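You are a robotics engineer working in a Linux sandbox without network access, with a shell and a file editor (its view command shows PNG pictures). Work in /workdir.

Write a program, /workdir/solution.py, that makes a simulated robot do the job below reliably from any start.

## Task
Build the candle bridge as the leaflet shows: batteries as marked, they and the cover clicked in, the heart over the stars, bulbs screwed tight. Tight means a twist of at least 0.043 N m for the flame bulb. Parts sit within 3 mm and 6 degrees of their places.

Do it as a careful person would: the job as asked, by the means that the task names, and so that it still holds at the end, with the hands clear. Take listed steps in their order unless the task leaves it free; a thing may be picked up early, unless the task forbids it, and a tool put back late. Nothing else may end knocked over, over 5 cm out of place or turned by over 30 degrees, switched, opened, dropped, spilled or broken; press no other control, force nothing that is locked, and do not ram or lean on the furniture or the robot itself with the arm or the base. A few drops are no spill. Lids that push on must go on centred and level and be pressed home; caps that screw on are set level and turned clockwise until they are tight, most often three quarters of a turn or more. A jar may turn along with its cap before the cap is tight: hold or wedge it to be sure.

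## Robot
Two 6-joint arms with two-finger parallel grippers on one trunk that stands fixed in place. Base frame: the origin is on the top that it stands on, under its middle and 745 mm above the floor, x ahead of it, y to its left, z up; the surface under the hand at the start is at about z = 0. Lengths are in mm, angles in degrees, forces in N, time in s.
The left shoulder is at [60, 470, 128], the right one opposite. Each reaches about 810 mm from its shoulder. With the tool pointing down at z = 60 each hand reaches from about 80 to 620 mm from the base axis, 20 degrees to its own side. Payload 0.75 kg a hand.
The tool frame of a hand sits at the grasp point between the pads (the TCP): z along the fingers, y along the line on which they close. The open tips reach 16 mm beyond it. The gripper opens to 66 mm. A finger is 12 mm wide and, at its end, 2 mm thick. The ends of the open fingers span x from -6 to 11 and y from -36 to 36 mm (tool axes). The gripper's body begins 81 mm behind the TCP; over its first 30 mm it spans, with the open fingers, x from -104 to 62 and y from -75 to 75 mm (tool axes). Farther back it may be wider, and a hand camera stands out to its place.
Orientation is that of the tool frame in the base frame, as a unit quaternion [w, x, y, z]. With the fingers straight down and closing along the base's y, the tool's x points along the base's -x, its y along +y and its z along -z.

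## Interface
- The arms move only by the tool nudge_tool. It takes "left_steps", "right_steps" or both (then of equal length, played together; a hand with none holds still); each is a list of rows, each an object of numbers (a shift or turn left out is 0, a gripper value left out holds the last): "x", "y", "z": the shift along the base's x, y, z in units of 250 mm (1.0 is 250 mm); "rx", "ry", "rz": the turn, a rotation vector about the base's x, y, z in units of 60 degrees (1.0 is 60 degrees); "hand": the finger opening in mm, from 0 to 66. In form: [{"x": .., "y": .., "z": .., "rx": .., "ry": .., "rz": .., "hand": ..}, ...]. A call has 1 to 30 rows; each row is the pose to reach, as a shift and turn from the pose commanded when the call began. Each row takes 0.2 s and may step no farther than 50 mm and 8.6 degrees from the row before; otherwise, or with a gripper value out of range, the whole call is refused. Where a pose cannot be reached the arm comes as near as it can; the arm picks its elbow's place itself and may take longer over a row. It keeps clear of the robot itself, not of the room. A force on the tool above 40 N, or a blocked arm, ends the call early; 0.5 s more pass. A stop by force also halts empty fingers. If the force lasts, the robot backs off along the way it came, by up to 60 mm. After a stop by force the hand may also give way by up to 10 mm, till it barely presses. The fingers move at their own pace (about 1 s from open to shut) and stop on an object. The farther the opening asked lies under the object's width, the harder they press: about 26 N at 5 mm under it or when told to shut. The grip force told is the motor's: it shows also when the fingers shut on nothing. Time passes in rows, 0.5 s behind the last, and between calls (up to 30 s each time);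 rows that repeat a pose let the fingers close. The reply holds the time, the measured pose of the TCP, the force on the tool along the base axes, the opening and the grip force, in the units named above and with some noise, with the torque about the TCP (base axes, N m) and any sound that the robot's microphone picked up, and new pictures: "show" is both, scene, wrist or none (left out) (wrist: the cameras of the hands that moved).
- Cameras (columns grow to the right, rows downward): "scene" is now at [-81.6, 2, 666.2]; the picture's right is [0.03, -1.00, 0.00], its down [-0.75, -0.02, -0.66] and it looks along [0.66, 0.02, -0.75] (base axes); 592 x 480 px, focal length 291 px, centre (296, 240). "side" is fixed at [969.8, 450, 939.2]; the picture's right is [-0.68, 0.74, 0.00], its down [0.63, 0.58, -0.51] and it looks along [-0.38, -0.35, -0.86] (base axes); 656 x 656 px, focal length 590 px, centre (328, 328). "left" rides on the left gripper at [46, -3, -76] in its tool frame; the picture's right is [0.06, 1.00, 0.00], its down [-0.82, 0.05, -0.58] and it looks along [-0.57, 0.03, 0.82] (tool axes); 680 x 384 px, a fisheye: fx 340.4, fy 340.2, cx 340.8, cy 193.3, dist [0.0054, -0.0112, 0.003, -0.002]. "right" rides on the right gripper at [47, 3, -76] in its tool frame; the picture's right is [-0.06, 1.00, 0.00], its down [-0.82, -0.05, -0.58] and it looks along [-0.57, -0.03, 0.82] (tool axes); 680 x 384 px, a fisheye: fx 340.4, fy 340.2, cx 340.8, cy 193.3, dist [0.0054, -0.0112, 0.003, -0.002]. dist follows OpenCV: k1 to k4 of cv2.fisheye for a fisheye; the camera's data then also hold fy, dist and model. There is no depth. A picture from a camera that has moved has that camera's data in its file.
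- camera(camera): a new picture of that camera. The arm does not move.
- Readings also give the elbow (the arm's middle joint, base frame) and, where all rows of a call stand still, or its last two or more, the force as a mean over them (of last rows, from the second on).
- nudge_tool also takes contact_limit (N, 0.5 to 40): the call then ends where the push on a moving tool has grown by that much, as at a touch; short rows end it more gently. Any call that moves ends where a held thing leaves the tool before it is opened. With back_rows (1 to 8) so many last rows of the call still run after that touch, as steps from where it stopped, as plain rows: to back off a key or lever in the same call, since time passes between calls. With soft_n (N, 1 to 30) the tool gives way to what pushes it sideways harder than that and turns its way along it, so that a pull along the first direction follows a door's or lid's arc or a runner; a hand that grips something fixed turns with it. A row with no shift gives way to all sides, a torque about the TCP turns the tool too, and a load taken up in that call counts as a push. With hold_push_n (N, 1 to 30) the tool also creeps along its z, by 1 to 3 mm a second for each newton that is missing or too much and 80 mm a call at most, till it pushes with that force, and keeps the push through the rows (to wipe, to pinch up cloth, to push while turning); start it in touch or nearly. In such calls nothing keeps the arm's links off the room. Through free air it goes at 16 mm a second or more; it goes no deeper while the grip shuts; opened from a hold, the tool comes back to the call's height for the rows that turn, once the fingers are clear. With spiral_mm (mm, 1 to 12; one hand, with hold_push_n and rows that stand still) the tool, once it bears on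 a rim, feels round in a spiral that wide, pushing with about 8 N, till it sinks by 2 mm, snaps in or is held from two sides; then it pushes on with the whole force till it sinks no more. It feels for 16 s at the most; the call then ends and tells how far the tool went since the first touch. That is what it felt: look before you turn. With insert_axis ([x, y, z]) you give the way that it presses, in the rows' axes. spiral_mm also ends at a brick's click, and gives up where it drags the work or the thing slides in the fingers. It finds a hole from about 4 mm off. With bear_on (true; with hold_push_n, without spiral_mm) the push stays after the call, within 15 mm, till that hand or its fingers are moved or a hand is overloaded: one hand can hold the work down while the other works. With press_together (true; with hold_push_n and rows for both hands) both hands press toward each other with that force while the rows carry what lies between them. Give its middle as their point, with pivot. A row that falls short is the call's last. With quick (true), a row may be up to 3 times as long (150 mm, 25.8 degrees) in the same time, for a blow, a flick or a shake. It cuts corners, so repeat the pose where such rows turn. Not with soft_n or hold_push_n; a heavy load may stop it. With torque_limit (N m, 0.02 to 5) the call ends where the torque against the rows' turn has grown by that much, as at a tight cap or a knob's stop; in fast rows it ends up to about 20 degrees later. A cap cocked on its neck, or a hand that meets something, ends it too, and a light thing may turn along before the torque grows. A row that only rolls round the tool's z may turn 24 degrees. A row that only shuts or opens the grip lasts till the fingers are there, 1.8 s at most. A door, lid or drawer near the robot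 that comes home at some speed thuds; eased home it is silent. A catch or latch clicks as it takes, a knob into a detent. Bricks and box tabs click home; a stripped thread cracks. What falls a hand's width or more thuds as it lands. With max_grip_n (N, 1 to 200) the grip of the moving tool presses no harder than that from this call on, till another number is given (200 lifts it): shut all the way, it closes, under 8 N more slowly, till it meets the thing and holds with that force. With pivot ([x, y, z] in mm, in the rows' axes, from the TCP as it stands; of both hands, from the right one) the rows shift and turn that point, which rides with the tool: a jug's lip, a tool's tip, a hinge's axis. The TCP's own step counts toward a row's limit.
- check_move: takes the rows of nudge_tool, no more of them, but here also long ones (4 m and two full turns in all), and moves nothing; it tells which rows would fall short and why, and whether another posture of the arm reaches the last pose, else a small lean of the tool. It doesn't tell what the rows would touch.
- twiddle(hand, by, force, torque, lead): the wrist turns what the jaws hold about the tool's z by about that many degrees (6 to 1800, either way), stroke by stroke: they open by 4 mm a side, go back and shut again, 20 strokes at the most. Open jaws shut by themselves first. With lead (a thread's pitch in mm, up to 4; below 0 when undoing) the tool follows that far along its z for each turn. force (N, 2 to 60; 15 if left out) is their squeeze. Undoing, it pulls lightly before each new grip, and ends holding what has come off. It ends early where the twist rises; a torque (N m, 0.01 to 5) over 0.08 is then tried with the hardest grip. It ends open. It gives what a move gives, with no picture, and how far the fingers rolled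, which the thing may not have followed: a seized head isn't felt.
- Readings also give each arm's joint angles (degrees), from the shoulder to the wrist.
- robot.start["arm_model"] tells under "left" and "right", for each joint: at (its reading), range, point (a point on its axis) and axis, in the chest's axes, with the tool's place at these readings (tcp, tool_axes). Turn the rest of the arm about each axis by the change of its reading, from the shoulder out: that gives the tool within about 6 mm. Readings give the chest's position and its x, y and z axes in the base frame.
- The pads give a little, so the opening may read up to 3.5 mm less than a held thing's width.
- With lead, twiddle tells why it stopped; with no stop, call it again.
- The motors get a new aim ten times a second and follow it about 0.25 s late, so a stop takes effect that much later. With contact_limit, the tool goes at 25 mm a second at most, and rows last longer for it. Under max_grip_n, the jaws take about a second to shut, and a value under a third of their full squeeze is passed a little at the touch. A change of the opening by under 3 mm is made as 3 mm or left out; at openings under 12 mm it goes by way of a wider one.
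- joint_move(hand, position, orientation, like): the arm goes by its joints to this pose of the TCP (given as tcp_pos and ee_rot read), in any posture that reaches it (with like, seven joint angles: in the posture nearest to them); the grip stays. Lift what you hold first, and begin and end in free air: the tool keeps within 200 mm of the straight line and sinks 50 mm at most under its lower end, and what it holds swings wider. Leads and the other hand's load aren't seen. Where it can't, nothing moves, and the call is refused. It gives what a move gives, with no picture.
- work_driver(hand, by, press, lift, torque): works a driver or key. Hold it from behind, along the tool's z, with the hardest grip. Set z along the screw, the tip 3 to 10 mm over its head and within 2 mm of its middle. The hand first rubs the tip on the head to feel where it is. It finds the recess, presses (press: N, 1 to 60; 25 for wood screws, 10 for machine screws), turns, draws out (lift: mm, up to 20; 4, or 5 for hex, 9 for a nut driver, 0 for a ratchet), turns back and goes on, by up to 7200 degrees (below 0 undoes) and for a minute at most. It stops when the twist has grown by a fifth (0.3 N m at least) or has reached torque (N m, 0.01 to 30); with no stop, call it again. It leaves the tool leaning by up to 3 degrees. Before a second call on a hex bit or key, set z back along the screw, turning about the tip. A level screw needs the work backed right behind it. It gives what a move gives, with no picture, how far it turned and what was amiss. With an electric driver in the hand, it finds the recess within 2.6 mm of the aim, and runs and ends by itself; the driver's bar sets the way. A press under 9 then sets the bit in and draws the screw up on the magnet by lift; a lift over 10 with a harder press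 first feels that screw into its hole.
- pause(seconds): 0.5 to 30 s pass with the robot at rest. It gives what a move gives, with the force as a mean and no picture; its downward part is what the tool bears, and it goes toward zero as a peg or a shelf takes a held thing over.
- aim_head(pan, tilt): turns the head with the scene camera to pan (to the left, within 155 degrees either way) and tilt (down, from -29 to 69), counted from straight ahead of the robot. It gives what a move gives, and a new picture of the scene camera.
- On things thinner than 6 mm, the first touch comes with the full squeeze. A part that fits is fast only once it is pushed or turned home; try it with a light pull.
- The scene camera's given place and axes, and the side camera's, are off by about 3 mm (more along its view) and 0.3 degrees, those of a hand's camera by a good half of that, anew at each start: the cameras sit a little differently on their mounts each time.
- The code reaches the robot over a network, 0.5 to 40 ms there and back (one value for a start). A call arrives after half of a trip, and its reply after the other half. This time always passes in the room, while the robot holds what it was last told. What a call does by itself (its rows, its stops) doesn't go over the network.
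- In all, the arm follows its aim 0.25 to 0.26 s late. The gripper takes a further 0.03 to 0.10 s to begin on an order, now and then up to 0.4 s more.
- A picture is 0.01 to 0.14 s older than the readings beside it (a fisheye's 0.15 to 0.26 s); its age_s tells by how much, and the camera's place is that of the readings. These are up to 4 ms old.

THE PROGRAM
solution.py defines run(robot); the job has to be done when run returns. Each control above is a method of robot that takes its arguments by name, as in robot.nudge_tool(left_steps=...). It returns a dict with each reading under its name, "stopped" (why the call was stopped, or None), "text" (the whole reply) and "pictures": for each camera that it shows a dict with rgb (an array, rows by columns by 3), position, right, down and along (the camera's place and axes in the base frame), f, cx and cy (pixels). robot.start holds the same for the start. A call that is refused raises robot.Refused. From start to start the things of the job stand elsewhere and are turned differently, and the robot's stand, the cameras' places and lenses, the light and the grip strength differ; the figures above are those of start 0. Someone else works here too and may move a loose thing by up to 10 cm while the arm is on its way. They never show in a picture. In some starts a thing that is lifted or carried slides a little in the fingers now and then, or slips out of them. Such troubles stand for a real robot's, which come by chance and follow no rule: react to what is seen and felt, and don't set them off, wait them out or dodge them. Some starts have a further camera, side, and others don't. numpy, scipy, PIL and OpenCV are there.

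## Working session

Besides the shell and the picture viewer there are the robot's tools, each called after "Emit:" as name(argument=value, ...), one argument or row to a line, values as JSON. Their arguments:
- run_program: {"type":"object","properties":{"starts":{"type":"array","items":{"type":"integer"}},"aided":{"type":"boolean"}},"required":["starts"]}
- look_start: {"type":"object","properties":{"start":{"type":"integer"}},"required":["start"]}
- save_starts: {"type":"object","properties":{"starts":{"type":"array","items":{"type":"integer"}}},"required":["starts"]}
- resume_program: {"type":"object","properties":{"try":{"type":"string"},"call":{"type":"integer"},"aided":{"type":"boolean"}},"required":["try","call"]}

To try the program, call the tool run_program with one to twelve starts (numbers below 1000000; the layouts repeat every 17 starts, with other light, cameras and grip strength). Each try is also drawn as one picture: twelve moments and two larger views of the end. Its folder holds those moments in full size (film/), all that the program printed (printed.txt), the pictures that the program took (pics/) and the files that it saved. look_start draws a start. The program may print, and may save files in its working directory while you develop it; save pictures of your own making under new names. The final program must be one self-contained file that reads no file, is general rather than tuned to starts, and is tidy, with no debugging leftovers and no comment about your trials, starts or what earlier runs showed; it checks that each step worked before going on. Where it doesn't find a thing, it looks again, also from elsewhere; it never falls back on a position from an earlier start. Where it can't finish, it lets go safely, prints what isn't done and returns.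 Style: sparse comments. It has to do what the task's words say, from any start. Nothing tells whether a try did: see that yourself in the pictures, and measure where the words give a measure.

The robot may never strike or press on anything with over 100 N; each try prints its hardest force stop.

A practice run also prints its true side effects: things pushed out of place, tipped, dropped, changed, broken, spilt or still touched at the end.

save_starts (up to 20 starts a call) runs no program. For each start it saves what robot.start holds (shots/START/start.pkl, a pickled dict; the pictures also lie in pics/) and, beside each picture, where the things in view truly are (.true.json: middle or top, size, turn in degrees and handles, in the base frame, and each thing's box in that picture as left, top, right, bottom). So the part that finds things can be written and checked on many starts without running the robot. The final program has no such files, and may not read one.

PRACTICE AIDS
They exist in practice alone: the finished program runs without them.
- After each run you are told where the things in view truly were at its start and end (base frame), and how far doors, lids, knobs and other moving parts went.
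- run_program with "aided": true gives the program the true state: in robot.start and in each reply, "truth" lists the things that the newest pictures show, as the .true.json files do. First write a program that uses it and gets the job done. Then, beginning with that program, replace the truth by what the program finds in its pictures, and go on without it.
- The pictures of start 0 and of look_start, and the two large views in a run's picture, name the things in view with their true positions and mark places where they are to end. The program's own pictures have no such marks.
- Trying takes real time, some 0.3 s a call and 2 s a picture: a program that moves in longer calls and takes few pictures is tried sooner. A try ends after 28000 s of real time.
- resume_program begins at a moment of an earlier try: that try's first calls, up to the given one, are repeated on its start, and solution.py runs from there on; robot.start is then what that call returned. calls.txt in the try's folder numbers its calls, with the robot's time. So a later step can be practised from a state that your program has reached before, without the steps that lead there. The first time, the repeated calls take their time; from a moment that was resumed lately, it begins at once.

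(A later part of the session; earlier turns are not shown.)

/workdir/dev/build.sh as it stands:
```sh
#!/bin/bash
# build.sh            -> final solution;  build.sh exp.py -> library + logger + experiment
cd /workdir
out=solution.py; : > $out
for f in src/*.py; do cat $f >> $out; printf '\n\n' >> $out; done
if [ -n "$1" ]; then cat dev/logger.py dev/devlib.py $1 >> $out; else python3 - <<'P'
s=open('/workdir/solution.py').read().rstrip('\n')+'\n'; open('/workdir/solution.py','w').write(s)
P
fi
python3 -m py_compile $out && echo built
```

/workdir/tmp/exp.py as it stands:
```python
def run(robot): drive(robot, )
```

Emit:
run_program(
  starts=[114,97,115,98,81,103,108,110],
  aided=true,
)

```text
start 114: the program ran to its end; ended at 229 s after 139 calls; force stops 0; side effects: none; picture: runs/050_start114/film.png
truly, at the start (base frame, mm): candle plinth middle [462.0, 80.0, 21.0], turned 83.0 degrees; stepped arch middle [488.0, -335.0, 101.0], turned 178.0 degrees; drip ring middle [596.0, 325.0, 10.0], turned 89.0 degrees; candle sleeve middle [598.0, 400.0, 37.0], turned 89.0 degrees; drip ring middle [532.0, 326.0, 10.0], turned 89.0 degrees; candle sleeve middle [534.0, 401.0, 37.0], turned 89.0 degrees; drip ring middle [468.0, 327.0, 10.0], turned 89.0 degrees; candle sleeve middle [470.0, 402.0, 37.0], turned 89.0 degrees; drip ring middle [404.0, 329.0, 10.0], turned 89.0 degrees; candle sleeve middle [406.0, 404.0, 37.0], turned 89.0 degrees; drip ring middle [340.0, 330.0, 10.0], turned 89.0 degrees; candle sleeve middle [342.0, 405.0, 37.0], turned 89.0 degrees; blue battery middle [609.0, -179.0, 17.0], turned 88.0 degrees; blue battery middle [539.0, -177.0, 17.0], turned 88.0 degrees; blue battery middle [469.0, -175.0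, 17.0], turned 88.0 degrees; battery cover middle [490.0, -259.0, 15.0], turned 178.0 degrees
truly, at the end (base frame, mm): candle plinth middle [327.0, 75.0, 21.0], turned 90.0 degrees; stepped arch middle [488.0, -335.0, 101.0], turned 178.0 degrees; drip ring middle [596.0, 325.0, 10.0], turned 89.0 degrees; candle sleeve middle [598.0, 400.0, 37.0], turned 89.0 degrees; drip ring middle [532.0, 326.0, 10.0], turned 89.0 degrees; candle sleeve middle [534.0, 401.0, 37.0], turned 89.0 degrees; drip ring middle [468.0, 327.0, 10.0], turned 89.0 degrees; candle sleeve middle [470.0, 402.0, 37.0], turned 89.0 degrees; drip ring middle [404.0, 329.0, 10.0], turned 89.0 degrees; candle sleeve middle [406.0, 404.0, 37.0], turned 89.0 degrees; drip ring middle [340.0, 330.0, 10.0], turned 89.0 degrees; candle sleeve middle [342.0, 405.0, 37.0], turned 89.0 degrees; blue battery middle [327.0, 136.0, 21.0], turned 90.0 degrees; blue battery middle [327.0, 75.0, 21.0], turned 91.0 degrees; blue battery middle [327.0, 14.0, 21.0], turned 90.0 degrees; battery cover middle [491.0, -258.0, 15.0], turned 178.0 degrees
[([488.0, -335.0, 101.0], 0), ([488.0, -335.0, 101.0], 0)]

start 97: the program ran to its end; ended at 236 s after 144 calls; force stops 0; side effects: none; picture: runs/050_start97/film.png
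truly, at the start (base frame, mm): candle plinth middle [462.0, 80.0, 21.0], turned 83.0 degrees; stepped arch middle [488.0, -335.0, 101.0], turned 178.0 degrees; drip ring middle [596.0, 325.0, 10.0], turned 89.0 degrees; candle sleeve middle [598.0, 400.0, 37.0], turned 89.0 degrees; drip ring middle [532.0, 326.0, 10.0], turned 89.0 degrees; candle sleeve middle [534.0, 401.0, 37.0], turned 89.0 degrees; drip ring middle [468.0, 327.0, 10.0], turned 89.0 degrees; candle sleeve middle [470.0, 402.0, 37.0], turned 89.0 degrees; drip ring middle [404.0, 329.0, 10.0], turned 89.0 degrees; candle sleeve middle [406.0, 404.0, 37.0], turned 89.0 degrees; drip ring middle [340.0, 330.0, 10.0], turned 89.0 degrees; candle sleeve middle [342.0, 405.0, 37.0], turned 89.0 degrees; blue battery middle [609.0, -179.0, 17.0], turned 88.0 degrees; blue battery middle [539.0, -177.0, 17.0], turned 88.0 degrees; blue battery middle [469.0, -175.0, 17.0], turned 88.0 degrees; battery cover middle [490.0, -259.0, 15.0], turned 178.0 degrees
truly, at the end (base frame, mm): candle plinth middle [322.0, 58.0, 21.0], turned 90.0 degrees; stepped arch middle [488.0, -335.0, 101.0], turned 178.0 degrees; drip ring middle [596.0, 325.0, 10.0], turned 89.0 degrees; candle sleeve middle [598.0, 400.0, 37.0], turned 89.0 degrees; drip ring middle [532.0, 326.0, 10.0], turned 89.0 degrees; candle sleeve middle [534.0, 401.0, 37.0], turned 89.0 degrees; drip ring middle [468.0, 327.0, 10.0], turned 89.0 degrees; candle sleeve middle [470.0, 402.0, 37.0], turned 89.0 degrees; drip ring middle [404.0, 329.0, 10.0], turned 89.0 degrees; candle sleeve middle [406.0, 404.0, 37.0], turned 89.0 degrees; drip ring middle [340.0, 330.0, 10.0], turned 89.0 degrees; candle sleeve middle [342.0, 405.0,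 37.0], turned 89.0 degrees; blue battery middle [322.0, 119.0, 22.0], turned 90.0 degrees; blue battery middle [322.0, 58.0, 21.0], turned 90.0 degrees; blue battery middle [322.0, -3.0, 21.0], turned 90.0 degrees; battery cover middle [490.0, -258.0, 15.0], turned 178.0 degrees
[([488.0, -335.0, 101.0], 0), ([488.0, -335.0, 101.0], 0)]

start 115: the program ran to its end; ended at 226 s after 142 calls; force stops 0; side effects: none; picture: runs/050_start115/film.png
truly, at the start (base frame, mm): candle plinth middle [470.0, 70.0, 21.0], turned 90.0 degrees; stepped arch middle [493.0, -326.0, 101.0], turned -180.0 degrees; drip ring middle [614.0, 314.0, 10.0], turned 91.0 degrees; candle sleeve middle [612.0, 389.0, 37.0], turned 91.0 degrees; drip ring middle [550.0, 313.0, 10.0], turned 91.0 degrees; candle sleeve middle [548.0, 388.0, 37.0], turned 91.0 degrees; drip ring middle [486.0, 311.0, 10.0], turned 91.0 degrees; candle sleeve middle [484.0, 386.0, 37.0], turned 91.0 degrees; drip ring middle [422.0, 309.0, 10.0], turned 91.0 degrees; candle sleeve middle [420.0, 384.0, 37.0], turned 91.0 degrees; drip ring middle [358.0, 308.0, 10.0], turned 91.0 degrees; candle sleeve middle [356.0, 383.0, 37.0], turned 91.0 degrees; blue battery middle [608.0, -165.0, 17.0], turned 90.0 degrees; blue battery middle [538.0, -166.0, 17.0], turned 90.0 degrees; blue battery middle [468.0, -166.0, 17.0], turned 90.0 degrees; battery cover middle [492.0, -249.0, 15.0], turned -180.0 degrees
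truly, at the end (base frame, mm): candle plinth middle [309.0, 59.0, 21.0], turned 90.0 degrees; stepped arch middle [493.0, -326.0, 101.0], turned -180.0 degrees; drip ring middle [614.0, 314.0, 10.0], turned 91.0 degrees; candle sleeve middle [612.0, 389.0, 37.0], turned 91.0 degrees; drip ring middle [550.0, 313.0, 10.0], turned 91.0 degrees; candle sleeve middle [548.0, 388.0, 37.0], turned 91.0 degrees; drip ring middle [486.0, 311.0, 10.0], turned 91.0 degrees; candle sleeve middle [484.0, 386.0, 37.0], turned 91.0 degrees; drip ring middle [422.0, 309.0, 10.0], turned 91.0 degrees; candle sleeve middle [420.0, 384.0, 37.0], turned 91.0 degrees; drip ring middle [358.0, 308.0, 10.0], turned 91.0 degrees; candle sleeve middle [356.0, 383.0, 37.0], turned 91.0 degrees; blue battery middle [309.0, 120.0, 22.0], turned 90.0 degrees; blue battery middle [309.0, 59.0, 21.0], turned 90.0 degrees; blue battery middle [309.0, -2.0, 21.0], turned 90.0 degrees; battery cover middle [493.0, -249.0, 15.0], turned -180.0 degrees
[([493.0, -326.0, 101.0], 0), ([493.0, -326.0, 101.0], 0)]

start 98: the program ran to its end; ended at 219 s after 139 calls; force stops 0; side effects: none; picture: runs/050_start98/film.png
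truly, at the start (base frame, mm): candle plinth middle [470.0, 70.0, 21.0], turned 90.0 degrees; stepped arch middle [493.0, -326.0, 101.0], turned -180.0 degrees; drip ring middle [614.0, 314.0, 10.0], turned 91.0 degrees; candle sleeve middle [612.0, 389.0, 37.0], turned 91.0 degrees; drip ring middle [550.0, 313.0, 10.0], turned 91.0 degrees; candle sleeve middle [548.0, 388.0, 37.0], turned 91.0 degrees; drip ring middle [486.0, 311.0, 10.0], turned 91.0 degrees; candle sleeve middle [484.0, 386.0, 37.0], turned 91.0 degrees; drip ring middle [422.0, 309.0, 10.0], turned 91.0 degrees; candle sleeve middle [420.0, 384.0, 37.0], turned 91.0 degrees; drip ring middle [358.0, 308.0, 10.0], turned 91.0 degrees; candle sleeve middle [356.0, 383.0, 37.0], turned 91.0 degrees; blue battery middle [608.0, -165.0, 17.0], turned 90.0 degrees; blue battery middle [538.0, -166.0, 17.0], turned 90.0 degrees; blue battery middle [468.0, -166.0, 17.0], turned 90.0 degrees; battery cover middle [492.0, -249.0, 15.0], turned -180.0 degrees
truly, at the end (base frame, mm): candle plinth middle [307.0, 60.0, 21.0], turned 91.0 degrees; stepped arch middle [493.0, -326.0, 101.0], turned -180.0 degrees; drip ring middle [614.0, 314.0, 10.0], turned 91.0 degrees; candle sleeve middle [612.0, 389.0, 37.0], turned 91.0 degrees; drip ring middle [550.0, 313.0, 10.0], turned 91.0 degrees; candle sleeve middle [548.0, 388.0, 37.0], turned 91.0 degrees; drip ring middle [486.0, 311.0, 10.0], turned 91.0 degrees; candle sleeve middle [484.0, 386.0, 37.0], turned 91.0 degrees; drip ring middle [422.0, 309.0, 10.0], turned 91.0 degrees; candle sleeve middle [420.0, 384.0, 37.0], turned 91.0 degrees; drip ring middle [358.0, 308.0, 10.0], turned 91.0 degrees; candle sleeve middle [356.0, 383.0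, 37.0], turned 91.0 degrees; blue battery middle [307.0, 121.0, 22.0], turned 91.0 degrees; blue battery middle [307.0, 60.0, 21.0], turned 91.0 degrees; blue battery middle [308.0, -1.0, 21.0], turned 91.0 degrees; battery cover middle [492.0, -249.0, 15.0], turned -180.0 degrees
[([493.0, -326.0, 101.0], 0), ([493.0, -326.0, 101.0], 0)]

start 81: the program ran to its end; ended at 217 s after 138 calls; force stops 0; side effects: none; picture: runs/050_start81/film.png
truly, at the start (base frame, mm): candle plinth middle [470.0, 70.0, 21.0], turned 90.0 degrees; stepped arch middle [493.0, -326.0, 101.0], turned -180.0 degrees; drip ring middle [614.0, 314.0, 10.0], turned 91.0 degrees; candle sleeve middle [612.0, 389.0, 37.0], turned 91.0 degrees; drip ring middle [550.0, 313.0, 10.0], turned 91.0 degrees; candle sleeve middle [548.0, 388.0, 37.0], turned 91.0 degrees; drip ring middle [486.0, 311.0, 10.0], turned 91.0 degrees; candle sleeve middle [484.0, 386.0, 37.0], turned 91.0 degrees; drip ring middle [422.0, 309.0, 10.0], turned 91.0 degrees; candle sleeve middle [420.0, 384.0, 37.0], turned 91.0 degrees; drip ring middle [358.0, 308.0, 10.0], turned 91.0 degrees; candle sleeve middle [356.0, 383.0, 37.0], turned 91.0 degrees; blue battery middle [608.0, -165.0, 17.0], turned 90.0 degrees; blue battery middle [538.0, -166.0, 17.0], turned 90.0 degrees; blue battery middle [468.0, -166.0, 17.0], turned 90.0 degrees; battery cover middle [492.0, -249.0, 15.0], turned -180.0 degrees
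truly, at the end (base frame, mm): candle plinth middle [303.0, 59.0, 21.0], turned 90.0 degrees; stepped arch middle [493.0, -326.0, 101.0], turned -180.0 degrees; drip ring middle [614.0, 314.0, 10.0], turned 91.0 degrees; candle sleeve middle [612.0, 389.0, 37.0], turned 91.0 degrees; drip ring middle [550.0, 313.0, 10.0], turned 91.0 degrees; candle sleeve middle [548.0, 388.0, 37.0], turned 91.0 degrees; drip ring middle [486.0, 311.0, 10.0], turned 91.0 degrees; candle sleeve middle [484.0, 386.0, 37.0], turned 91.0 degrees; drip ring middle [422.0, 309.0, 10.0], turned 91.0 degrees; candle sleeve middle [420.0, 384.0, 37.0], turned 91.0 degrees; drip ring middle [358.0, 308.0, 10.0], turned 91.0 degrees; candle sleeve middle [356.0, 383.0, 37.0], turned 91.0 degrees; blue battery middle [302.0, 120.0, 21.0], turned 90.0 degrees; blue battery middle [302.0, 59.0, 21.0], turned 90.0 degrees; blue battery middle [302.0, -2.0, 21.0], turned 90.0 degrees; battery cover middle [493.0, -249.0, 15.0], turned -180.0 degrees
plinth: the plinth is not where it was
[([493.0, -326.0, 101.0], 0), ([493.0, -326.0, 101.0], 0)]

start 103: the program ran to its end; ended at 219 s after 144 calls; force stops 0; side effects: none; picture: runs/050_start103/film.png
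truly, at the start (base frame, mm): candle plinth middle [429.0, 76.0, 21.0], turned 103.0 degrees; stepped arch middle [487.0, -345.0, 101.0], turned -178.0 degrees; drip ring middle [598.0, 320.0, 10.0], turned 90.0 degrees; candle sleeve middle [598.0, 395.0, 37.0], turned 90.0 degrees; drip ring middle [534.0, 320.0, 10.0], turned 90.0 degrees; candle sleeve middle [534.0, 395.0, 37.0], turned 90.0 degrees; drip ring middle [470.0, 320.0, 10.0], turned 90.0 degrees; candle sleeve middle [470.0, 395.0, 37.0], turned 90.0 degrees; drip ring middle [406.0, 320.0, 10.0], turned 90.0 degrees; candle sleeve middle [406.0, 395.0, 37.0], turned 90.0 degrees; drip ring middle [342.0, 320.0, 10.0], turned 90.0 degrees; candle sleeve middle [342.0, 395.0, 37.0], turned 90.0 degrees; blue battery middle [597.0, -180.0, 17.0], turned 92.0 degrees; blue battery middle [527.0, -183.0, 17.0], turned 92.0 degrees; blue battery middle [457.0, -186.0, 17.0], turned 92.0 degrees; battery cover middle [484.0, -268.0, 15.0], turned -178.0 degrees
truly, at the end (base frame, mm): candle plinth middle [325.0, 44.0, 21.0], turned 90.0 degrees; stepped arch middle [489.0, -344.0, 101.0], turned -178.0 degrees; drip ring middle [598.0, 320.0, 10.0], turned 90.0 degrees; candle sleeve middle [598.0, 395.0, 37.0], turned 90.0 degrees; drip ring middle [534.0, 320.0, 10.0], turned 90.0 degrees; candle sleeve middle [534.0, 395.0, 37.0], turned 90.0 degrees; drip ring middle [470.0, 320.0, 10.0], turned 90.0 degrees; candle sleeve middle [470.0, 395.0, 37.0], turned 90.0 degrees; drip ring middle [406.0, 320.0, 10.0], turned 90.0 degrees; candle sleeve middle [406.0, 395.0, 37.0], turned 90.0 degrees; drip ring middle [342.0, 320.0, 10.0], turned 90.0 degrees; candle sleeve middle [342.0, 395.0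, 37.0], turned 90.0 degrees; blue battery middle [325.0, 105.0, 21.0], turned 90.0 degrees; blue battery middle [325.0, 44.0, 21.0], turned 90.0 degrees; blue battery middle [325.0, -17.0, 21.0], turned 90.0 degrees; battery cover middle [486.0, -267.0, 15.0], turned -178.0 degrees
[([487.0, -345.0, 101.0], 0), ([489.0, -344.0, 101.0], 0)]

start 108: the program ran to its end; ended at 219 s after 143 calls; force stops 0; side effects: none; picture: runs/050_start108/film.png
truly, at the start (base frame, mm): candle plinth middle [491.0, 79.0, 21.0], turned 98.0 degrees; stepped arch middle [484.0, -327.0, 101.0], turned 179.0 degrees; drip ring middle [603.0, 321.0, 10.0], turned 89.0 degrees; candle sleeve middle [603.0, 396.0, 37.0], turned 89.0 degrees; drip ring middle [539.0, 322.0, 10.0], turned 89.0 degrees; candle sleeve middle [539.0, 397.0, 37.0], turned 89.0 degrees; drip ring middle [475.0, 323.0, 10.0], turned 89.0 degrees; candle sleeve middle [475.0, 398.0, 37.0], turned 89.0 degrees; drip ring middle [411.0, 324.0, 10.0], turned 89.0 degrees; candle sleeve middle [411.0, 399.0, 37.0], turned 89.0 degrees; drip ring middle [347.0, 324.0, 10.0], turned 89.0 degrees; candle sleeve middle [347.0, 399.0, 37.0], turned 89.0 degrees; blue battery middle [603.0, -169.0, 17.0], turned 89.0 degrees; blue battery middle [533.0, -168.0, 17.0], turned 89.0 degrees; blue battery middle [463.0, -167.0, 17.0], turned 89.0 degrees; battery cover middle [486.0, -250.0, 15.0], turned 179.0 degrees
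truly, at the end (base frame, mm): candle plinth middle [325.0, 74.0, 21.0], turned 93.0 degrees; stepped arch middle [485.0, -327.0, 101.0], turned 179.0 degrees; drip ring middle [603.0, 321.0, 10.0], turned 89.0 degrees; candle sleeve middle [603.0, 396.0, 37.0], turned 89.0 degrees; drip ring middle [539.0, 322.0, 10.0], turned 89.0 degrees; candle sleeve middle [539.0, 397.0, 37.0], turned 89.0 degrees; drip ring middle [475.0, 323.0, 10.0], turned 89.0 degrees; candle sleeve middle [475.0, 398.0, 37.0], turned 89.0 degrees; drip ring middle [411.0, 324.0, 10.0], turned 89.0 degrees; candle sleeve middle [411.0, 399.0, 37.0], turned 89.0 degrees; drip ring middle [347.0, 324.0, 10.0], turned 89.0 degrees; candle sleeve middle [347.0, 399.0, 37.0], turned 89.0 degrees; blue battery middle [321.0, 135.0, 22.0], turned 93.0 degrees; blue battery middle [325.0, 74.0, 21.0], turned 93.0 degrees; blue battery middle [328.0, 13.0, 22.0], turned 93.0 degrees; battery cover middle [486.0, -250.0, 15.0], turned 179.0 degrees
[([484.0, -327.0, 101.0], 0), ([485.0, -327.0, 101.0], 0)]

start 110: the program ran to its end; ended at 259 s after 151 calls; force stops 0; side effects: none; picture: runs/050_start110/film.png
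truly, at the start (base frame, mm): candle plinth middle [436.0, 68.0, 21.0], turned 85.0 degrees; stepped arch middle [480.0, -335.0, 101.0], turned 178.0 degrees; drip ring middle [602.0, 313.0, 10.0], turned 87.0 degrees; candle sleeve middle [605.0, 387.0, 37.0], turned 87.0 degrees; drip ring middle [538.0, 315.0, 10.0], turned 87.0 degrees; candle sleeve middle [541.0, 390.0, 37.0], turned 87.0 degrees; drip ring middle [474.0, 318.0, 10.0], turned 87.0 degrees; candle sleeve middle [477.0, 393.0, 37.0], turned 87.0 degrees; drip ring middle [410.0, 321.0, 10.0], turned 87.0 degrees; candle sleeve middle [413.0, 396.0, 37.0], turned 87.0 degrees; drip ring middle [346.0, 324.0, 10.0], turned 87.0 degrees; candle sleeve middle [349.0, 399.0, 37.0], turned 87.0 degrees; blue battery middle [601.0, -178.0, 17.0], turned 88.0 degrees; blue battery middle [531.0, -176.0, 17.0], turned 88.0 degrees; blue battery middle [461.0, -174.0, 17.0], turned 88.0 degrees; battery cover middle [482.0, -258.0, 15.0], turned 178.0 degrees
truly, at the end (base frame, mm): candle plinth middle [296.0, 61.0, 21.0], turned 90.0 degrees; stepped arch middle [480.0, -335.0, 101.0], turned 178.0 degrees; drip ring middle [602.0, 313.0, 10.0], turned 87.0 degrees; candle sleeve middle [605.0, 387.0, 37.0], turned 87.0 degrees; drip ring middle [538.0, 315.0, 10.0], turned 87.0 degrees; candle sleeve middle [541.0, 390.0, 37.0], turned 87.0 degrees; drip ring middle [474.0, 318.0, 10.0], turned 87.0 degrees; candle sleeve middle [477.0, 393.0, 37.0], turned 87.0 degrees; drip ring middle [410.0, 321.0, 10.0], turned 87.0 degrees; candle sleeve middle [413.0, 396.0, 37.0], turned 87.0 degrees; drip ring middle [346.0, 324.0, 10.0], turned 87.0 degrees; candle sleeve middle [349.0, 399.0,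 37.0], turned 87.0 degrees; blue battery middle [296.0, 122.0, 21.0], turned 90.0 degrees; blue battery middle [296.0, 61.0, 21.0], turned 89.0 degrees; blue battery middle [296.0, 0.0, 21.0], turned 90.0 degrees; battery cover middle [483.0, -258.0, 15.0], turned 178.0 degrees
[([480.0, -335.0, 101.0], 0), ([480.0, -335.0, 101.0], 0)]
```

```bash
cd /workdir; dev/build.sh; cmp solution.py old/solution_051.py && echo clean; python3 -m pyflakes solution.py 2>&1 | head -5
```

```text
built
clean
python3.13: No module named pyflakes
```

Emit:
run_program(
  starts=[123,124,125,126,127,128,129,130,131,132,133,134],
  aided=false,
)

```text
start 123: the program ran to its end; ended at 2425 s after 1387 calls; force stops 0; side effects: none; picture: runs/051_start123/film.png
truly, at the start (base frame, mm): candle plinth middle [507.0, 51.0, 21.0], turned 110.0 degrees; stepped arch middle [483.0, -353.0, 101.0], turned -177.0 degrees; drip ring middle [601.0, 304.0, 10.0], turned 89.0 degrees; candle sleeve middle [602.0, 379.0, 37.0], turned 89.0 degrees; drip ring middle [537.0, 305.0, 10.0], turned 89.0 degrees; candle sleeve middle [538.0, 380.0, 37.0], turned 89.0 degrees; drip ring middle [473.0, 307.0, 10.0], turned 89.0 degrees; candle sleeve middle [474.0, 382.0, 37.0], turned 89.0 degrees; drip ring middle [409.0, 308.0, 10.0], turned 89.0 degrees; candle sleeve middle [410.0, 383.0, 37.0], turned 89.0 degrees; drip ring middle [345.0, 309.0, 10.0], turned 89.0 degrees; candle sleeve middle [346.0, 384.0, 37.0], turned 89.0 degrees; blue battery middle [591.0, -187.0, 17.0], turned 93.0 degrees; blue battery middle [521.0, -191.0, 17.0], turned 93.0 degrees; blue battery middle [451.0, -194.0, 17.0], turned 93.0 degrees; battery cover middle [479.0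, -276.0, 15.0], turned -177.0 degrees
truly, at the end (base frame, mm): candle plinth middle [322.0, 57.0, 21.0], turned 84.0 degrees; stepped arch middle [322.0, 57.0, 121.0], turned 84.0 degrees; drip ring middle [322.0, 58.0, 153.0], turned 18.0 degrees; candle sleeve middle [322.0, 58.0, 183.0], turned 21.0 degrees; drip ring middle [315.0, -2.0, 118.0], turned 13.0 degrees; candle sleeve middle [316.0, -2.0, 148.0], turned 23.0 degrees; drip ring middle [329.0, 117.0, 118.0], turned 19.0 degrees; candle sleeve middle [329.0, 117.0, 148.0], turned 20.0 degrees; drip ring middle [309.0, -61.0, 83.0], turned 29.0 degrees; candle sleeve middle [309.0, -62.0, 113.0], turned 16.0 degrees; drip ring middle [336.0, 177.0, 83.0], turned 21.0 degrees; candle sleeve middle [336.0, 177.0, 113.0], turned 28.0 degrees; blue battery middle [329.0, 117.0, 21.0], turned 84.0 degrees; blue battery middle [322.0, 57.0, 21.0], turned 84.0 degrees; blue battery middle [316.0, -4.0, 21.0], turned 84.0 degrees; battery cover middle [322.0, 57.0, 48.0], turned 84.0 degrees
the candle bridge is built

start 124: the program ran to its end; ended at 2415 s after 1414 calls; force stops 0; side effects: none; picture: runs/051_start124/film.png
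truly, at the start (base frame, mm): candle plinth middle [449.0, 59.0, 21.0], turned 79.0 degrees; stepped arch middle [491.0, -349.0, 101.0], turned -177.0 degrees; drip ring middle [611.0, 314.0, 10.0], turned 89.0 degrees; candle sleeve middle [613.0, 389.0, 37.0], turned 89.0 degrees; drip ring middle [547.0, 316.0, 10.0], turned 89.0 degrees; candle sleeve middle [549.0, 391.0, 37.0], turned 89.0 degrees; drip ring middle [483.0, 317.0, 10.0], turned 89.0 degrees; candle sleeve middle [485.0, 392.0, 37.0], turned 89.0 degrees; drip ring middle [419.0, 319.0, 10.0], turned 89.0 degrees; candle sleeve middle [421.0, 394.0, 37.0], turned 89.0 degrees; drip ring middle [355.0, 321.0, 10.0], turned 89.0 degrees; candle sleeve middle [357.0, 396.0, 37.0], turned 89.0 degrees; blue battery middle [597.0, -182.0, 17.0], turned 93.0 degrees; blue battery middle [527.0, -186.0, 17.0], turned 93.0 degrees; blue battery middle [457.0, -190.0, 17.0], turned 93.0 degrees; battery cover middle [486.0, -272.0, 15.0], turned -177.0 degrees
truly, at the end (base frame, mm): candle plinth middle [319.0, 54.0, 21.0], turned 86.0 degrees; stepped arch middle [319.0, 54.0, 121.0], turned 86.0 degrees; drip ring middle [319.0, 55.0, 153.0], turned 12.0 degrees; candle sleeve middle [319.0, 55.0, 183.0], turned 14.0 degrees; drip ring middle [315.0, -5.0, 118.0], turned 13.0 degrees; candle sleeve middle [315.0, -5.0, 148.0], turned 27.0 degrees; drip ring middle [323.0, 114.0, 118.0], turned 20.0 degrees; candle sleeve middle [323.0, 114.0, 148.0], turned 28.0 degrees; drip ring middle [311.0, -65.0, 83.0], turned 6.0 degrees; candle sleeve middle [310.0, -65.0, 113.0], turned 30.0 degrees; drip ring middle [328.0, 174.0, 83.0], turned 20.0 degrees; candle sleeve middle [328.0, 174.0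, 113.0], turned 21.0 degrees; blue battery middle [324.0, 115.0, 21.0], turned 86.0 degrees; blue battery middle [319.0, 54.0, 21.0], turned 86.0 degrees; blue battery middle [315.0, -7.0, 21.0], turned 87.0 degrees; battery cover middle [319.0, 54.0, 48.0], turned 86.0 degrees
the candle bridge is built

start 125: the program ran to its end; ended at 2404 s after 1378 calls; force stops 0; side effects: none; picture: runs/051_start125/film.png
truly, at the start (base frame, mm): candle plinth middle [491.0, 79.0, 21.0], turned 98.0 degrees; stepped arch middle [484.0, -327.0, 101.0], turned 179.0 degrees; drip ring middle [603.0, 321.0, 10.0], turned 89.0 degrees; candle sleeve middle [603.0, 396.0, 37.0], turned 89.0 degrees; drip ring middle [539.0, 322.0, 10.0], turned 89.0 degrees; candle sleeve middle [539.0, 397.0, 37.0], turned 89.0 degrees; drip ring middle [475.0, 323.0, 10.0], turned 89.0 degrees; candle sleeve middle [475.0, 398.0, 37.0], turned 89.0 degrees; drip ring middle [411.0, 324.0, 10.0], turned 89.0 degrees; candle sleeve middle [411.0, 399.0, 37.0], turned 89.0 degrees; drip ring middle [347.0, 324.0, 10.0], turned 89.0 degrees; candle sleeve middle [347.0, 399.0, 37.0], turned 89.0 degrees; blue battery middle [603.0, -169.0, 17.0], turned 89.0 degrees; blue battery middle [533.0, -168.0, 17.0], turned 89.0 degrees; blue battery middle [463.0, -167.0, 17.0], turned 89.0 degrees; battery cover middle [486.0, -250.0, 15.0], turned 179.0 degrees
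truly, at the end (base frame, mm): candle plinth middle [322.0, 73.0, 21.0], turned 94.0 degrees; stepped arch middle [322.0, 74.0, 121.0], turned 94.0 degrees; drip ring middle [322.0, 74.0, 153.0], turned 18.0 degrees; candle sleeve middle [323.0, 73.0, 183.0], turned 28.0 degrees; drip ring middle [326.0, 14.0, 118.0], turned 21.0 degrees; candle sleeve middle [326.0, 14.0, 148.0], turned 14.0 degrees; drip ring middle [318.0, 134.0, 118.0], turned 9.0 degrees; candle sleeve middle [318.0, 134.0, 148.0], turned 10.0 degrees; drip ring middle [330.0, -45.0, 83.0], turned 14.0 degrees; candle sleeve middle [329.0, -46.0, 113.0], turned 32.0 degrees; drip ring middle [315.0, 194.0, 83.0], turned 21.0 degrees; candle sleeve middle [315.0, 194.0, 113.0], turned 17.0 degrees; blue battery middle [318.0, 134.0, 21.0], turned 94.0 degrees; blue battery middle [322.0, 73.0, 21.0], turned 94.0 degrees; blue battery middle [326.0, 12.0, 21.0], turned 94.0 degrees; battery cover middle [322.0, 73.0, 48.0], turned 94.0 degrees
the candle bridge is built

start 126: the program ran to its end; ended at 2565 s after 1480 calls; force stops 0; side effects: none; picture: runs/051_start126/film.png
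truly, at the start (base frame, mm): candle plinth middle [501.0, 65.0, 21.0], turned 90.0 degrees; stepped arch middle [470.0, -340.0, 101.0], turned -180.0 degrees; drip ring middle [602.0, 318.0, 10.0], turned 92.0 degrees; candle sleeve middle [599.0, 393.0, 37.0], turned 92.0 degrees; drip ring middle [538.0, 316.0, 10.0], turned 92.0 degrees; candle sleeve middle [535.0, 391.0, 37.0], turned 92.0 degrees; drip ring middle [474.0, 314.0, 10.0], turned 92.0 degrees; candle sleeve middle [471.0, 389.0, 37.0], turned 92.0 degrees; drip ring middle [410.0, 311.0, 10.0], turned 92.0 degrees; candle sleeve middle [407.0, 386.0, 37.0], turned 92.0 degrees; drip ring middle [346.0, 309.0, 10.0], turned 92.0 degrees; candle sleeve middle [343.0, 384.0, 37.0], turned 92.0 degrees; blue battery middle [586.0, -180.0, 17.0], turned 90.0 degrees; blue battery middle [516.0, -180.0, 17.0], turned 90.0 degrees; blue battery middle [446.0, -180.0, 17.0], turned 90.0 degrees; battery cover middle [470.0, -263.0, 15.0], turned -180.0 degrees
truly, at the end (base frame, mm): candle plinth middle [316.0, 53.0, 21.0], turned 88.0 degrees; stepped arch middle [316.0, 54.0, 121.0], turned 88.0 degrees; drip ring middle [316.0, 54.0, 153.0], turned 17.0 degrees; candle sleeve middle [316.0, 55.0, 183.0], turned 11.0 degrees; drip ring middle [313.0, -5.0, 118.0], turned 13.0 degrees; candle sleeve middle [313.0, -6.0, 148.0], turned 6.0 degrees; drip ring middle [319.0, 114.0, 118.0], turned 20.0 degrees; candle sleeve middle [319.0, 114.0, 148.0], turned 4.0 degrees; drip ring middle [311.0, -65.0, 83.0], turned 4.0 degrees; candle sleeve middle [311.0, -65.0, 113.0], turned 13.0 degrees; drip ring middle [321.0, 174.0, 83.0], turned 18.0 degrees; candle sleeve middle [321.0, 174.0, 113.0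], turned 28.0 degrees; blue battery middle [319.0, 114.0, 21.0], turned 88.0 degrees; blue battery middle [316.0, 53.0, 21.0], turned 88.0 degrees; blue battery middle [314.0, -8.0, 21.0], turned 88.0 degrees; battery cover middle [316.0, 53.0, 48.0], turned 88.0 degrees
the candle bridge is built

start 127: the program ran to its end; ended at 2631 s after 1504 calls; force stops 0; side effects: none; picture: runs/051_start127/film.png
truly, at the start (base frame, mm): candle plinth middle [436.0, 68.0, 21.0], turned 85.0 degrees; stepped arch middle [480.0, -335.0, 101.0], turned 178.0 degrees; drip ring middle [602.0, 313.0, 10.0], turned 87.0 degrees; candle sleeve middle [605.0, 387.0, 37.0], turned 87.0 degrees; drip ring middle [538.0, 315.0, 10.0], turned 87.0 degrees; candle sleeve middle [541.0, 390.0, 37.0], turned 87.0 degrees; drip ring middle [474.0, 318.0, 10.0], turned 87.0 degrees; candle sleeve middle [477.0, 393.0, 37.0], turned 87.0 degrees; drip ring middle [410.0, 321.0, 10.0], turned 87.0 degrees; candle sleeve middle [413.0, 396.0, 37.0], turned 87.0 degrees; drip ring middle [346.0, 324.0, 10.0], turned 87.0 degrees; candle sleeve middle [349.0, 399.0, 37.0], turned 87.0 degrees; blue battery middle [601.0, -178.0, 17.0], turned 88.0 degrees; blue battery middle [531.0, -176.0, 17.0], turned 88.0 degrees; blue battery middle [461.0, -174.0, 17.0], turned 88.0 degrees; battery cover middle [482.0, -258.0, 15.0], turned 178.0 degrees
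truly, at the end (base frame, mm): candle plinth middle [296.0, 66.0, 21.0], turned 90.0 degrees; stepped arch middle [296.0, 67.0, 121.0], turned 90.0 degrees; drip ring middle [296.0, 68.0, 153.0], turned 12.0 degrees; candle sleeve middle [297.0, 67.0, 183.0], turned 3.0 degrees; drip ring middle [296.0, 8.0, 118.0], turned 61.0 degrees; candle sleeve middle [296.0, 8.0, 148.0], turned 35.0 degrees; drip ring middle [297.0, 127.0, 118.0], turned -25.0 degrees; candle sleeve middle [297.0, 127.0, 148.0], turned 16.0 degrees; drip ring middle [295.0, -52.0, 83.0], turned -49.0 degrees; candle sleeve middle [295.0, -53.0, 113.0], turned 16.0 degrees; drip ring middle [297.0, 187.0, 83.0], turned -24.0 degrees; candle sleeve middle [297.0, 187.0, 113.0], turned 21.0 degrees; blue battery middle [297.0, 127.0, 21.0], turned 89.0 degrees; blue battery middle [296.0, 66.0, 21.0], turned 90.0 degrees; blue battery middle [296.0, 5.0, 21.0], turned 89.0 degrees; battery cover middle [296.0, 66.0, 48.0], turned -90.0 degrees
cover: the cover slipped out
the candle bridge is built

start 128: the program ran to its end; ended at 2616 s after 1510 calls; force stops 0; side effects: none; picture: runs/051_start128/film.png
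truly, at the start (base frame, mm): candle plinth middle [502.0, 78.0, 21.0], turned 85.0 degrees; stepped arch middle [464.0, -334.0, 101.0], turned 178.0 degrees; drip ring middle [602.0, 336.0, 10.0], turned 92.0 degrees; candle sleeve middle [599.0, 411.0, 37.0], turned 92.0 degrees; drip ring middle [538.0, 333.0, 10.0], turned 92.0 degrees; candle sleeve middle [535.0, 408.0, 37.0], turned 92.0 degrees; drip ring middle [474.0, 331.0, 10.0], turned 92.0 degrees; candle sleeve middle [471.0, 406.0, 37.0], turned 92.0 degrees; drip ring middle [410.0, 328.0, 10.0], turned 92.0 degrees; candle sleeve middle [407.0, 403.0, 37.0], turned 92.0 degrees; drip ring middle [346.0, 326.0, 10.0], turned 92.0 degrees; candle sleeve middle [343.0, 401.0, 37.0], turned 92.0 degrees; blue battery middle [586.0, -179.0, 17.0], turned 88.0 degrees; blue battery middle [516.0, -176.0, 17.0], turned 88.0 degrees; blue battery middle [446.0, -173.0, 17.0], turned 88.0 degrees; battery cover middle [467.0, -257.0, 15.0], turned 178.0 degrees
truly, at the end (base frame, mm): candle plinth middle [294.0, 67.0, 21.0], turned 92.0 degrees; stepped arch middle [294.0, 67.0, 121.0], turned 92.0 degrees; drip ring middle [295.0, 67.0, 153.0], turned 12.0 degrees; candle sleeve middle [294.0, 67.0, 183.0], turned 10.0 degrees; drip ring middle [296.0, 8.0, 118.0], turned 12.0 degrees; candle sleeve middle [296.0, 8.0, 148.0], turned 12.0 degrees; drip ring middle [293.0, 127.0, 118.0], turned 20.0 degrees; candle sleeve middle [293.0, 127.0, 148.0], turned 20.0 degrees; drip ring middle [298.0, -53.0, 83.0], turned 11.0 degrees; candle sleeve middle [298.0, -52.0, 113.0], turned 6.0 degrees; drip ring middle [290.0, 187.0, 83.0], turned 20.0 degrees; candle sleeve middle [290.0, 188.0, 113.0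], turned 19.0 degrees; blue battery middle [292.0, 128.0, 21.0], turned 92.0 degrees; blue battery middle [294.0, 67.0, 21.0], turned 93.0 degrees; blue battery middle [297.0, 6.0, 21.0], turned 92.0 degrees; battery cover middle [294.0, 67.0, 48.0], turned 92.0 degrees
tightening bulb 3: the bulb rolled out of the fingers
the candle bridge is built

start 129: the program ran to its end; ended at 2408 s after 1373 calls; force stops 0; side effects: none; picture: runs/051_start129/film.png
truly, at the start (base frame, mm): candle plinth middle [423.0, 65.0, 21.0], turned 83.0 degrees; stepped arch middle [474.0, -346.0, 101.0], turned -178.0 degrees; drip ring middle [614.0, 331.0, 10.0], turned 94.0 degrees; candle sleeve middle [609.0, 406.0, 37.0], turned 94.0 degrees; drip ring middle [551.0, 326.0, 10.0], turned 94.0 degrees; candle sleeve middle [545.0, 401.0, 37.0], turned 94.0 degrees; drip ring middle [487.0, 321.0, 10.0], turned 94.0 degrees; candle sleeve middle [481.0, 396.0, 37.0], turned 94.0 degrees; drip ring middle [423.0, 317.0, 10.0], turned 94.0 degrees; candle sleeve middle [417.0, 391.0, 37.0], turned 94.0 degrees; drip ring middle [359.0, 312.0, 10.0], turned 94.0 degrees; candle sleeve middle [354.0, 387.0, 37.0], turned 94.0 degrees; blue battery middle [585.0, -182.0, 17.0], turned 92.0 degrees; blue battery middle [515.0, -184.0, 17.0], turned 92.0 degrees; blue battery middle [445.0, -187.0, 17.0], turned 92.0 degrees; battery cover middle [471.0, -269.0, 15.0], turned -178.0 degrees
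truly, at the end (base frame, mm): candle plinth middle [310.0, 63.0, 21.0], turned 88.0 degrees; stepped arch middle [310.0, 63.0, 121.0], turned 88.0 degrees; drip ring middle [309.0, 64.0, 153.0], turned 12.0 degrees; candle sleeve middle [311.0, 63.0, 183.0], turned 1.0 degrees; drip ring middle [308.0, 4.0, 118.0], turned 6.0 degrees; candle sleeve middle [308.0, 4.0, 148.0], turned 8.0 degrees; drip ring middle [312.0, 124.0, 118.0], turned 20.0 degrees; candle sleeve middle [311.0, 124.0, 148.0], turned 11.0 degrees; drip ring middle [306.0, -56.0, 83.0], turned 7.0 degrees; candle sleeve middle [307.0, -56.0, 113.0], turned -1.0 degrees; drip ring middle [314.0, 184.0, 83.0], turned 20.0 degrees; candle sleeve middle [314.0, 184.0, 113.0], turned 20.0 degrees; blue battery middle [312.0, 124.0, 22.0], turned 88.0 degrees; blue battery middle [310.0, 63.0, 21.0], turned 88.0 degrees; blue battery middle [308.0, 2.0, 21.0], turned 89.0 degrees; battery cover middle [310.0, 63.0, 48.0], turned 88.0 degrees
the candle bridge is built

start 130: the program ran to its end; ended at 2573 s after 1414 calls; force stops 0; side effects: none; picture: runs/051_start130/film.png
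truly, at the start (base frame, mm): candle plinth middle [516.0, 80.0, 21.0], turned 92.0 degrees; stepped arch middle [470.0, -340.0, 101.0], turned -180.0 degrees; drip ring middle [606.0, 336.0, 10.0], turned 92.0 degrees; candle sleeve middle [604.0, 411.0, 37.0], turned 92.0 degrees; drip ring middle [542.0, 334.0, 10.0], turned 92.0 degrees; candle sleeve middle [540.0, 409.0, 37.0], turned 92.0 degrees; drip ring middle [478.0, 332.0, 10.0], turned 92.0 degrees; candle sleeve middle [476.0, 407.0, 37.0], turned 92.0 degrees; drip ring middle [414.0, 330.0, 10.0], turned 92.0 degrees; candle sleeve middle [412.0, 405.0, 37.0], turned 92.0 degrees; drip ring middle [350.0, 328.0, 10.0], turned 92.0 degrees; candle sleeve middle [348.0, 403.0, 37.0], turned 92.0 degrees; blue battery middle [586.0, -180.0, 17.0], turned 90.0 degrees; blue battery middle [516.0, -180.0, 17.0], turned 90.0 degrees; blue battery middle [446.0, -180.0, 17.0], turned 90.0 degrees; battery cover middle [470.0, -263.0, 15.0], turned -180.0 degrees
truly, at the end (base frame, mm): candle plinth middle [314.0, 89.0, 21.0], turned 93.0 degrees; stepped arch middle [314.0, 89.0, 121.0], turned 92.0 degrees; drip ring middle [313.0, 90.0, 153.0], turned 20.0 degrees; candle sleeve middle [314.0, 89.0, 183.0], turned 17.0 degrees; drip ring middle [316.0, 30.0, 118.0], turned 12.0 degrees; candle sleeve middle [316.0, 30.0, 148.0], turned -3.0 degrees; drip ring middle [311.0, 150.0, 118.0], turned 21.0 degrees; candle sleeve middle [311.0, 150.0, 148.0], turned 19.0 degrees; drip ring middle [319.0, -30.0, 83.0], turned 5.0 degrees; candle sleeve middle [319.0, -30.0, 113.0], turned 7.0 degrees; drip ring middle [309.0, 209.0, 83.0], turned 21.0 degrees; candle sleeve middle [308.0, 210.0,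 113.0], turned 21.0 degrees; blue battery middle [311.0, 150.0, 21.0], turned 93.0 degrees; blue battery middle [314.0, 89.0, 21.0], turned 93.0 degrees; blue battery middle [316.0, 28.0, 21.0], turned 93.0 degrees; battery cover middle [314.0, 89.0, 48.0], turned 92.0 degrees
plinth: the plinth slipped out
the candle bridge is built

start 131: the program ran to its end; ended at 2479 s after 1393 calls; force stops 0; side effects: none; picture: runs/051_start131/film.png
truly, at the start (base frame, mm): candle plinth middle [462.0, 80.0, 21.0], turned 83.0 degrees; stepped arch middle [488.0, -335.0, 101.0], turned 178.0 degrees; drip ring middle [596.0, 325.0, 10.0], turned 89.0 degrees; candle sleeve middle [598.0, 400.0, 37.0], turned 89.0 degrees; drip ring middle [532.0, 326.0, 10.0], turned 89.0 degrees; candle sleeve middle [534.0, 401.0, 37.0], turned 89.0 degrees; drip ring middle [468.0, 327.0, 10.0], turned 89.0 degrees; candle sleeve middle [470.0, 402.0, 37.0], turned 89.0 degrees; drip ring middle [404.0, 329.0, 10.0], turned 89.0 degrees; candle sleeve middle [406.0, 404.0, 37.0], turned 89.0 degrees; drip ring middle [340.0, 330.0, 10.0], turned 89.0 degrees; candle sleeve middle [342.0, 405.0, 37.0], turned 89.0 degrees; blue battery middle [609.0, -179.0, 17.0], turned 88.0 degrees; blue battery middle [539.0, -177.0, 17.0], turned 88.0 degrees; blue battery middle [469.0, -175.0, 17.0], turned 88.0 degrees; battery cover middle [490.0, -259.0, 15.0], turned 178.0 degrees
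truly, at the end (base frame, mm): candle plinth middle [320.0, 78.0, 21.0], turned 91.0 degrees; stepped arch middle [320.0, 78.0, 121.0], turned 91.0 degrees; drip ring middle [320.0, 79.0, 153.0], turned 20.0 degrees; candle sleeve middle [320.0, 79.0, 183.0], turned 24.0 degrees; drip ring middle [320.0, 19.0, 118.0], turned 13.0 degrees; candle sleeve middle [320.0, 19.0, 148.0], turned 10.0 degrees; drip ring middle [319.0, 138.0, 118.0], turned 20.0 degrees; candle sleeve middle [319.0, 139.0, 148.0], turned 19.0 degrees; drip ring middle [321.0, -41.0, 83.0], turned 19.0 degrees; candle sleeve middle [321.0, -41.0, 113.0], turned 26.0 degrees; drip ring middle [318.0, 198.0, 83.0], turned 20.0 degrees; candle sleeve middle [319.0, 198.0, 113.0], turned 14.0 degrees; blue battery middle [319.0, 139.0, 21.0], turned 91.0 degrees; blue battery middle [320.0, 78.0, 21.0], turned 91.0 degrees; blue battery middle [321.0, 17.0, 21.0], turned 91.0 degrees; battery cover middle [320.0, 78.0, 48.0], turned -89.0 degrees
cover: the cover slipped out
the candle bridge is built

start 132: the program ran to its end; ended at 2477 s after 1451 calls; force stops 0; side effects: none; picture: runs/051_start132/film.png
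truly, at the start (base frame, mm): candle plinth middle [470.0, 70.0, 21.0], turned 90.0 degrees; stepped arch middle [493.0, -326.0, 101.0], turned -180.0 degrees; drip ring middle [614.0, 314.0, 10.0], turned 91.0 degrees; candle sleeve middle [612.0, 389.0, 37.0], turned 91.0 degrees; drip ring middle [550.0, 313.0, 10.0], turned 91.0 degrees; candle sleeve middle [548.0, 388.0, 37.0], turned 91.0 degrees; drip ring middle [486.0, 311.0, 10.0], turned 91.0 degrees; candle sleeve middle [484.0, 386.0, 37.0], turned 91.0 degrees; drip ring middle [422.0, 309.0, 10.0], turned 91.0 degrees; candle sleeve middle [420.0, 384.0, 37.0], turned 91.0 degrees; drip ring middle [358.0, 308.0, 10.0], turned 91.0 degrees; candle sleeve middle [356.0, 383.0, 37.0], turned 91.0 degrees; blue battery middle [608.0, -165.0, 17.0], turned 90.0 degrees; blue battery middle [538.0, -166.0, 17.0], turned 90.0 degrees; blue battery middle [468.0, -166.0, 17.0], turned 90.0 degrees; battery cover middle [492.0, -249.0, 15.0], turned -180.0 degrees
truly, at the end (base frame, mm): candle plinth middle [313.0, 64.0, 21.0], turned 90.0 degrees; stepped arch middle [313.0, 64.0, 121.0], turned 90.0 degrees; drip ring middle [313.0, 65.0, 153.0], turned 18.0 degrees; candle sleeve middle [313.0, 64.0, 183.0], turned 15.0 degrees; drip ring middle [313.0, 5.0, 118.0], turned 13.0 degrees; candle sleeve middle [313.0, 5.0, 148.0], turned -8.0 degrees; drip ring middle [313.0, 125.0, 118.0], turned 18.0 degrees; candle sleeve middle [313.0, 125.0, 148.0], turned 14.0 degrees; drip ring middle [312.0, -55.0, 83.0], turned 12.0 degrees; candle sleeve middle [312.0, -55.0, 113.0], turned 21.0 degrees; drip ring middle [313.0, 185.0, 83.0], turned 19.0 degrees; candle sleeve middle [313.0, 185.0,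 113.0], turned 19.0 degrees; blue battery middle [313.0, 125.0, 21.0], turned 90.0 degrees; blue battery middle [313.0, 64.0, 21.0], turned 90.0 degrees; blue battery middle [313.0, 3.0, 21.0], turned 90.0 degrees; battery cover middle [313.0, 64.0, 48.0], turned 90.0 degrees
the candle bridge is built

start 133: the program ran to its end; ended at 2498 s after 1464 calls; force stops 0; side effects: none; picture: runs/051_start133/film.png
truly, at the start (base frame, mm): candle plinth middle [436.0, 61.0, 21.0], turned 106.0 degrees; stepped arch middle [482.0, -353.0, 101.0], turned 177.0 degrees; drip ring middle [593.0, 313.0, 10.0], turned 88.0 degrees; candle sleeve middle [595.0, 388.0, 37.0], turned 88.0 degrees; drip ring middle [529.0, 316.0, 10.0], turned 88.0 degrees; candle sleeve middle [531.0, 391.0, 37.0], turned 88.0 degrees; drip ring middle [465.0, 318.0, 10.0], turned 88.0 degrees; candle sleeve middle [467.0, 393.0, 37.0], turned 88.0 degrees; drip ring middle [401.0, 320.0, 10.0], turned 88.0 degrees; candle sleeve middle [403.0, 395.0, 37.0], turned 88.0 degrees; drip ring middle [337.0, 322.0, 10.0], turned 88.0 degrees; candle sleeve middle [339.0, 397.0, 37.0], turned 88.0 degrees; blue battery middle [607.0, -200.0, 17.0], turned 87.0 degrees; blue battery middle [537.0, -196.0, 17.0], turned 87.0 degrees; blue battery middle [468.0, -192.0, 17.0], turned 87.0 degrees; battery cover middle [487.0, -276.0, 15.0], turned 177.0 degrees
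truly, at the end (base frame, mm): candle plinth middle [341.0, 51.0, 21.0], turned 89.0 degrees; stepped arch middle [341.0, 52.0, 121.0], turned 89.0 degrees; drip ring middle [341.0, 52.0, 153.0], turned 20.0 degrees; candle sleeve middle [342.0, 52.0, 183.0], turned 18.0 degrees; drip ring middle [340.0, -7.0, 118.0], turned 22.0 degrees; candle sleeve middle [340.0, -7.0, 148.0], turned 9.0 degrees; drip ring middle [343.0, 112.0, 118.0], turned 20.0 degrees; candle sleeve middle [343.0, 113.0, 148.0], turned 17.0 degrees; drip ring middle [339.0, -67.0, 83.0], turned 63.0 degrees; candle sleeve middle [339.0, -67.0, 113.0], turned 14.0 degrees; drip ring middle [343.0, 173.0, 83.0], turned 19.0 degrees; candle sleeve middle [343.0, 173.0, 113.0], turned 20.0 degrees; blue battery middle [342.0, 112.0, 21.0], turned 89.0 degrees; blue battery middle [341.0, 51.0, 21.0], turned 89.0 degrees; blue battery middle [340.0, -9.0, 21.0], turned 89.0 degrees; battery cover middle [341.0, 51.0, 48.0], turned 89.0 degrees
survey: the leaflet is not in sight
the candle bridge is built

start 134: the program ran to its end; ended at 2596 s after 1539 calls; force stops 0; side effects: none; picture: runs/051_start134/film.png
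truly, at the start (base frame, mm): candle plinth middle [484.0, 75.0, 21.0], turned 85.0 degrees; stepped arch middle [475.0, -346.0, 101.0], turned 180.0 degrees; drip ring middle [598.0, 320.0, 10.0], turned 90.0 degrees; candle sleeve middle [598.0, 395.0, 37.0], turned 90.0 degrees; drip ring middle [534.0, 320.0, 10.0], turned 90.0 degrees; candle sleeve middle [534.0, 395.0, 37.0], turned 90.0 degrees; drip ring middle [470.0, 320.0, 10.0], turned 90.0 degrees; candle sleeve middle [470.0, 395.0, 37.0], turned 90.0 degrees; drip ring middle [406.0, 320.0, 10.0], turned 90.0 degrees; candle sleeve middle [406.0, 395.0, 37.0], turned 90.0 degrees; drip ring middle [342.0, 320.0, 10.0], turned 90.0 degrees; candle sleeve middle [342.0, 395.0, 37.0], turned 90.0 degrees; blue battery middle [592.0, -187.0, 17.0], turned 90.0 degrees; blue battery middle [522.0, -186.0, 17.0], turned 90.0 degrees; blue battery middle [452.0, -186.0, 17.0], turned 90.0 degrees; battery cover middle [475.0, -269.0, 15.0], turned 180.0 degrees
truly, at the end (base frame, mm): candle plinth middle [332.0, 47.0, 21.0], turned 89.0 degrees; stepped arch middle [332.0, 47.0, 121.0], turned 89.0 degrees; drip ring middle [332.0, 48.0, 153.0], turned 21.0 degrees; candle sleeve middle [333.0, 47.0, 183.0], turned 20.0 degrees; drip ring middle [331.0, -12.0, 118.0], turned 23.0 degrees; candle sleeve middle [331.0, -12.0, 148.0], turned 14.0 degrees; drip ring middle [333.0, 108.0, 118.0], turned 28.0 degrees; candle sleeve middle [334.0, 107.0, 148.0], turned 20.0 degrees; drip ring middle [329.0, -72.0, 83.0], turned 12.0 degrees; candle sleeve middle [329.0, -72.0, 113.0], turned 12.0 degrees; drip ring middle [334.0, 168.0, 83.0], turned 21.0 degrees; candle sleeve middle [334.0, 168.0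, 113.0], turned 21.0 degrees; blue battery middle [333.0, 108.0, 21.0], turned 89.0 degrees; blue battery middle [332.0, 47.0, 21.0], turned 89.0 degrees; blue battery middle [331.0, -14.0, 21.0], turned 89.0 degrees; battery cover middle [332.0, 47.0, 48.0], turned 89.0 degrees
tightening bulb 4: the bulb rolled out of the fingers
tightening bulb 3: the bulb rolled out of the fingers
the candle bridge is built
```

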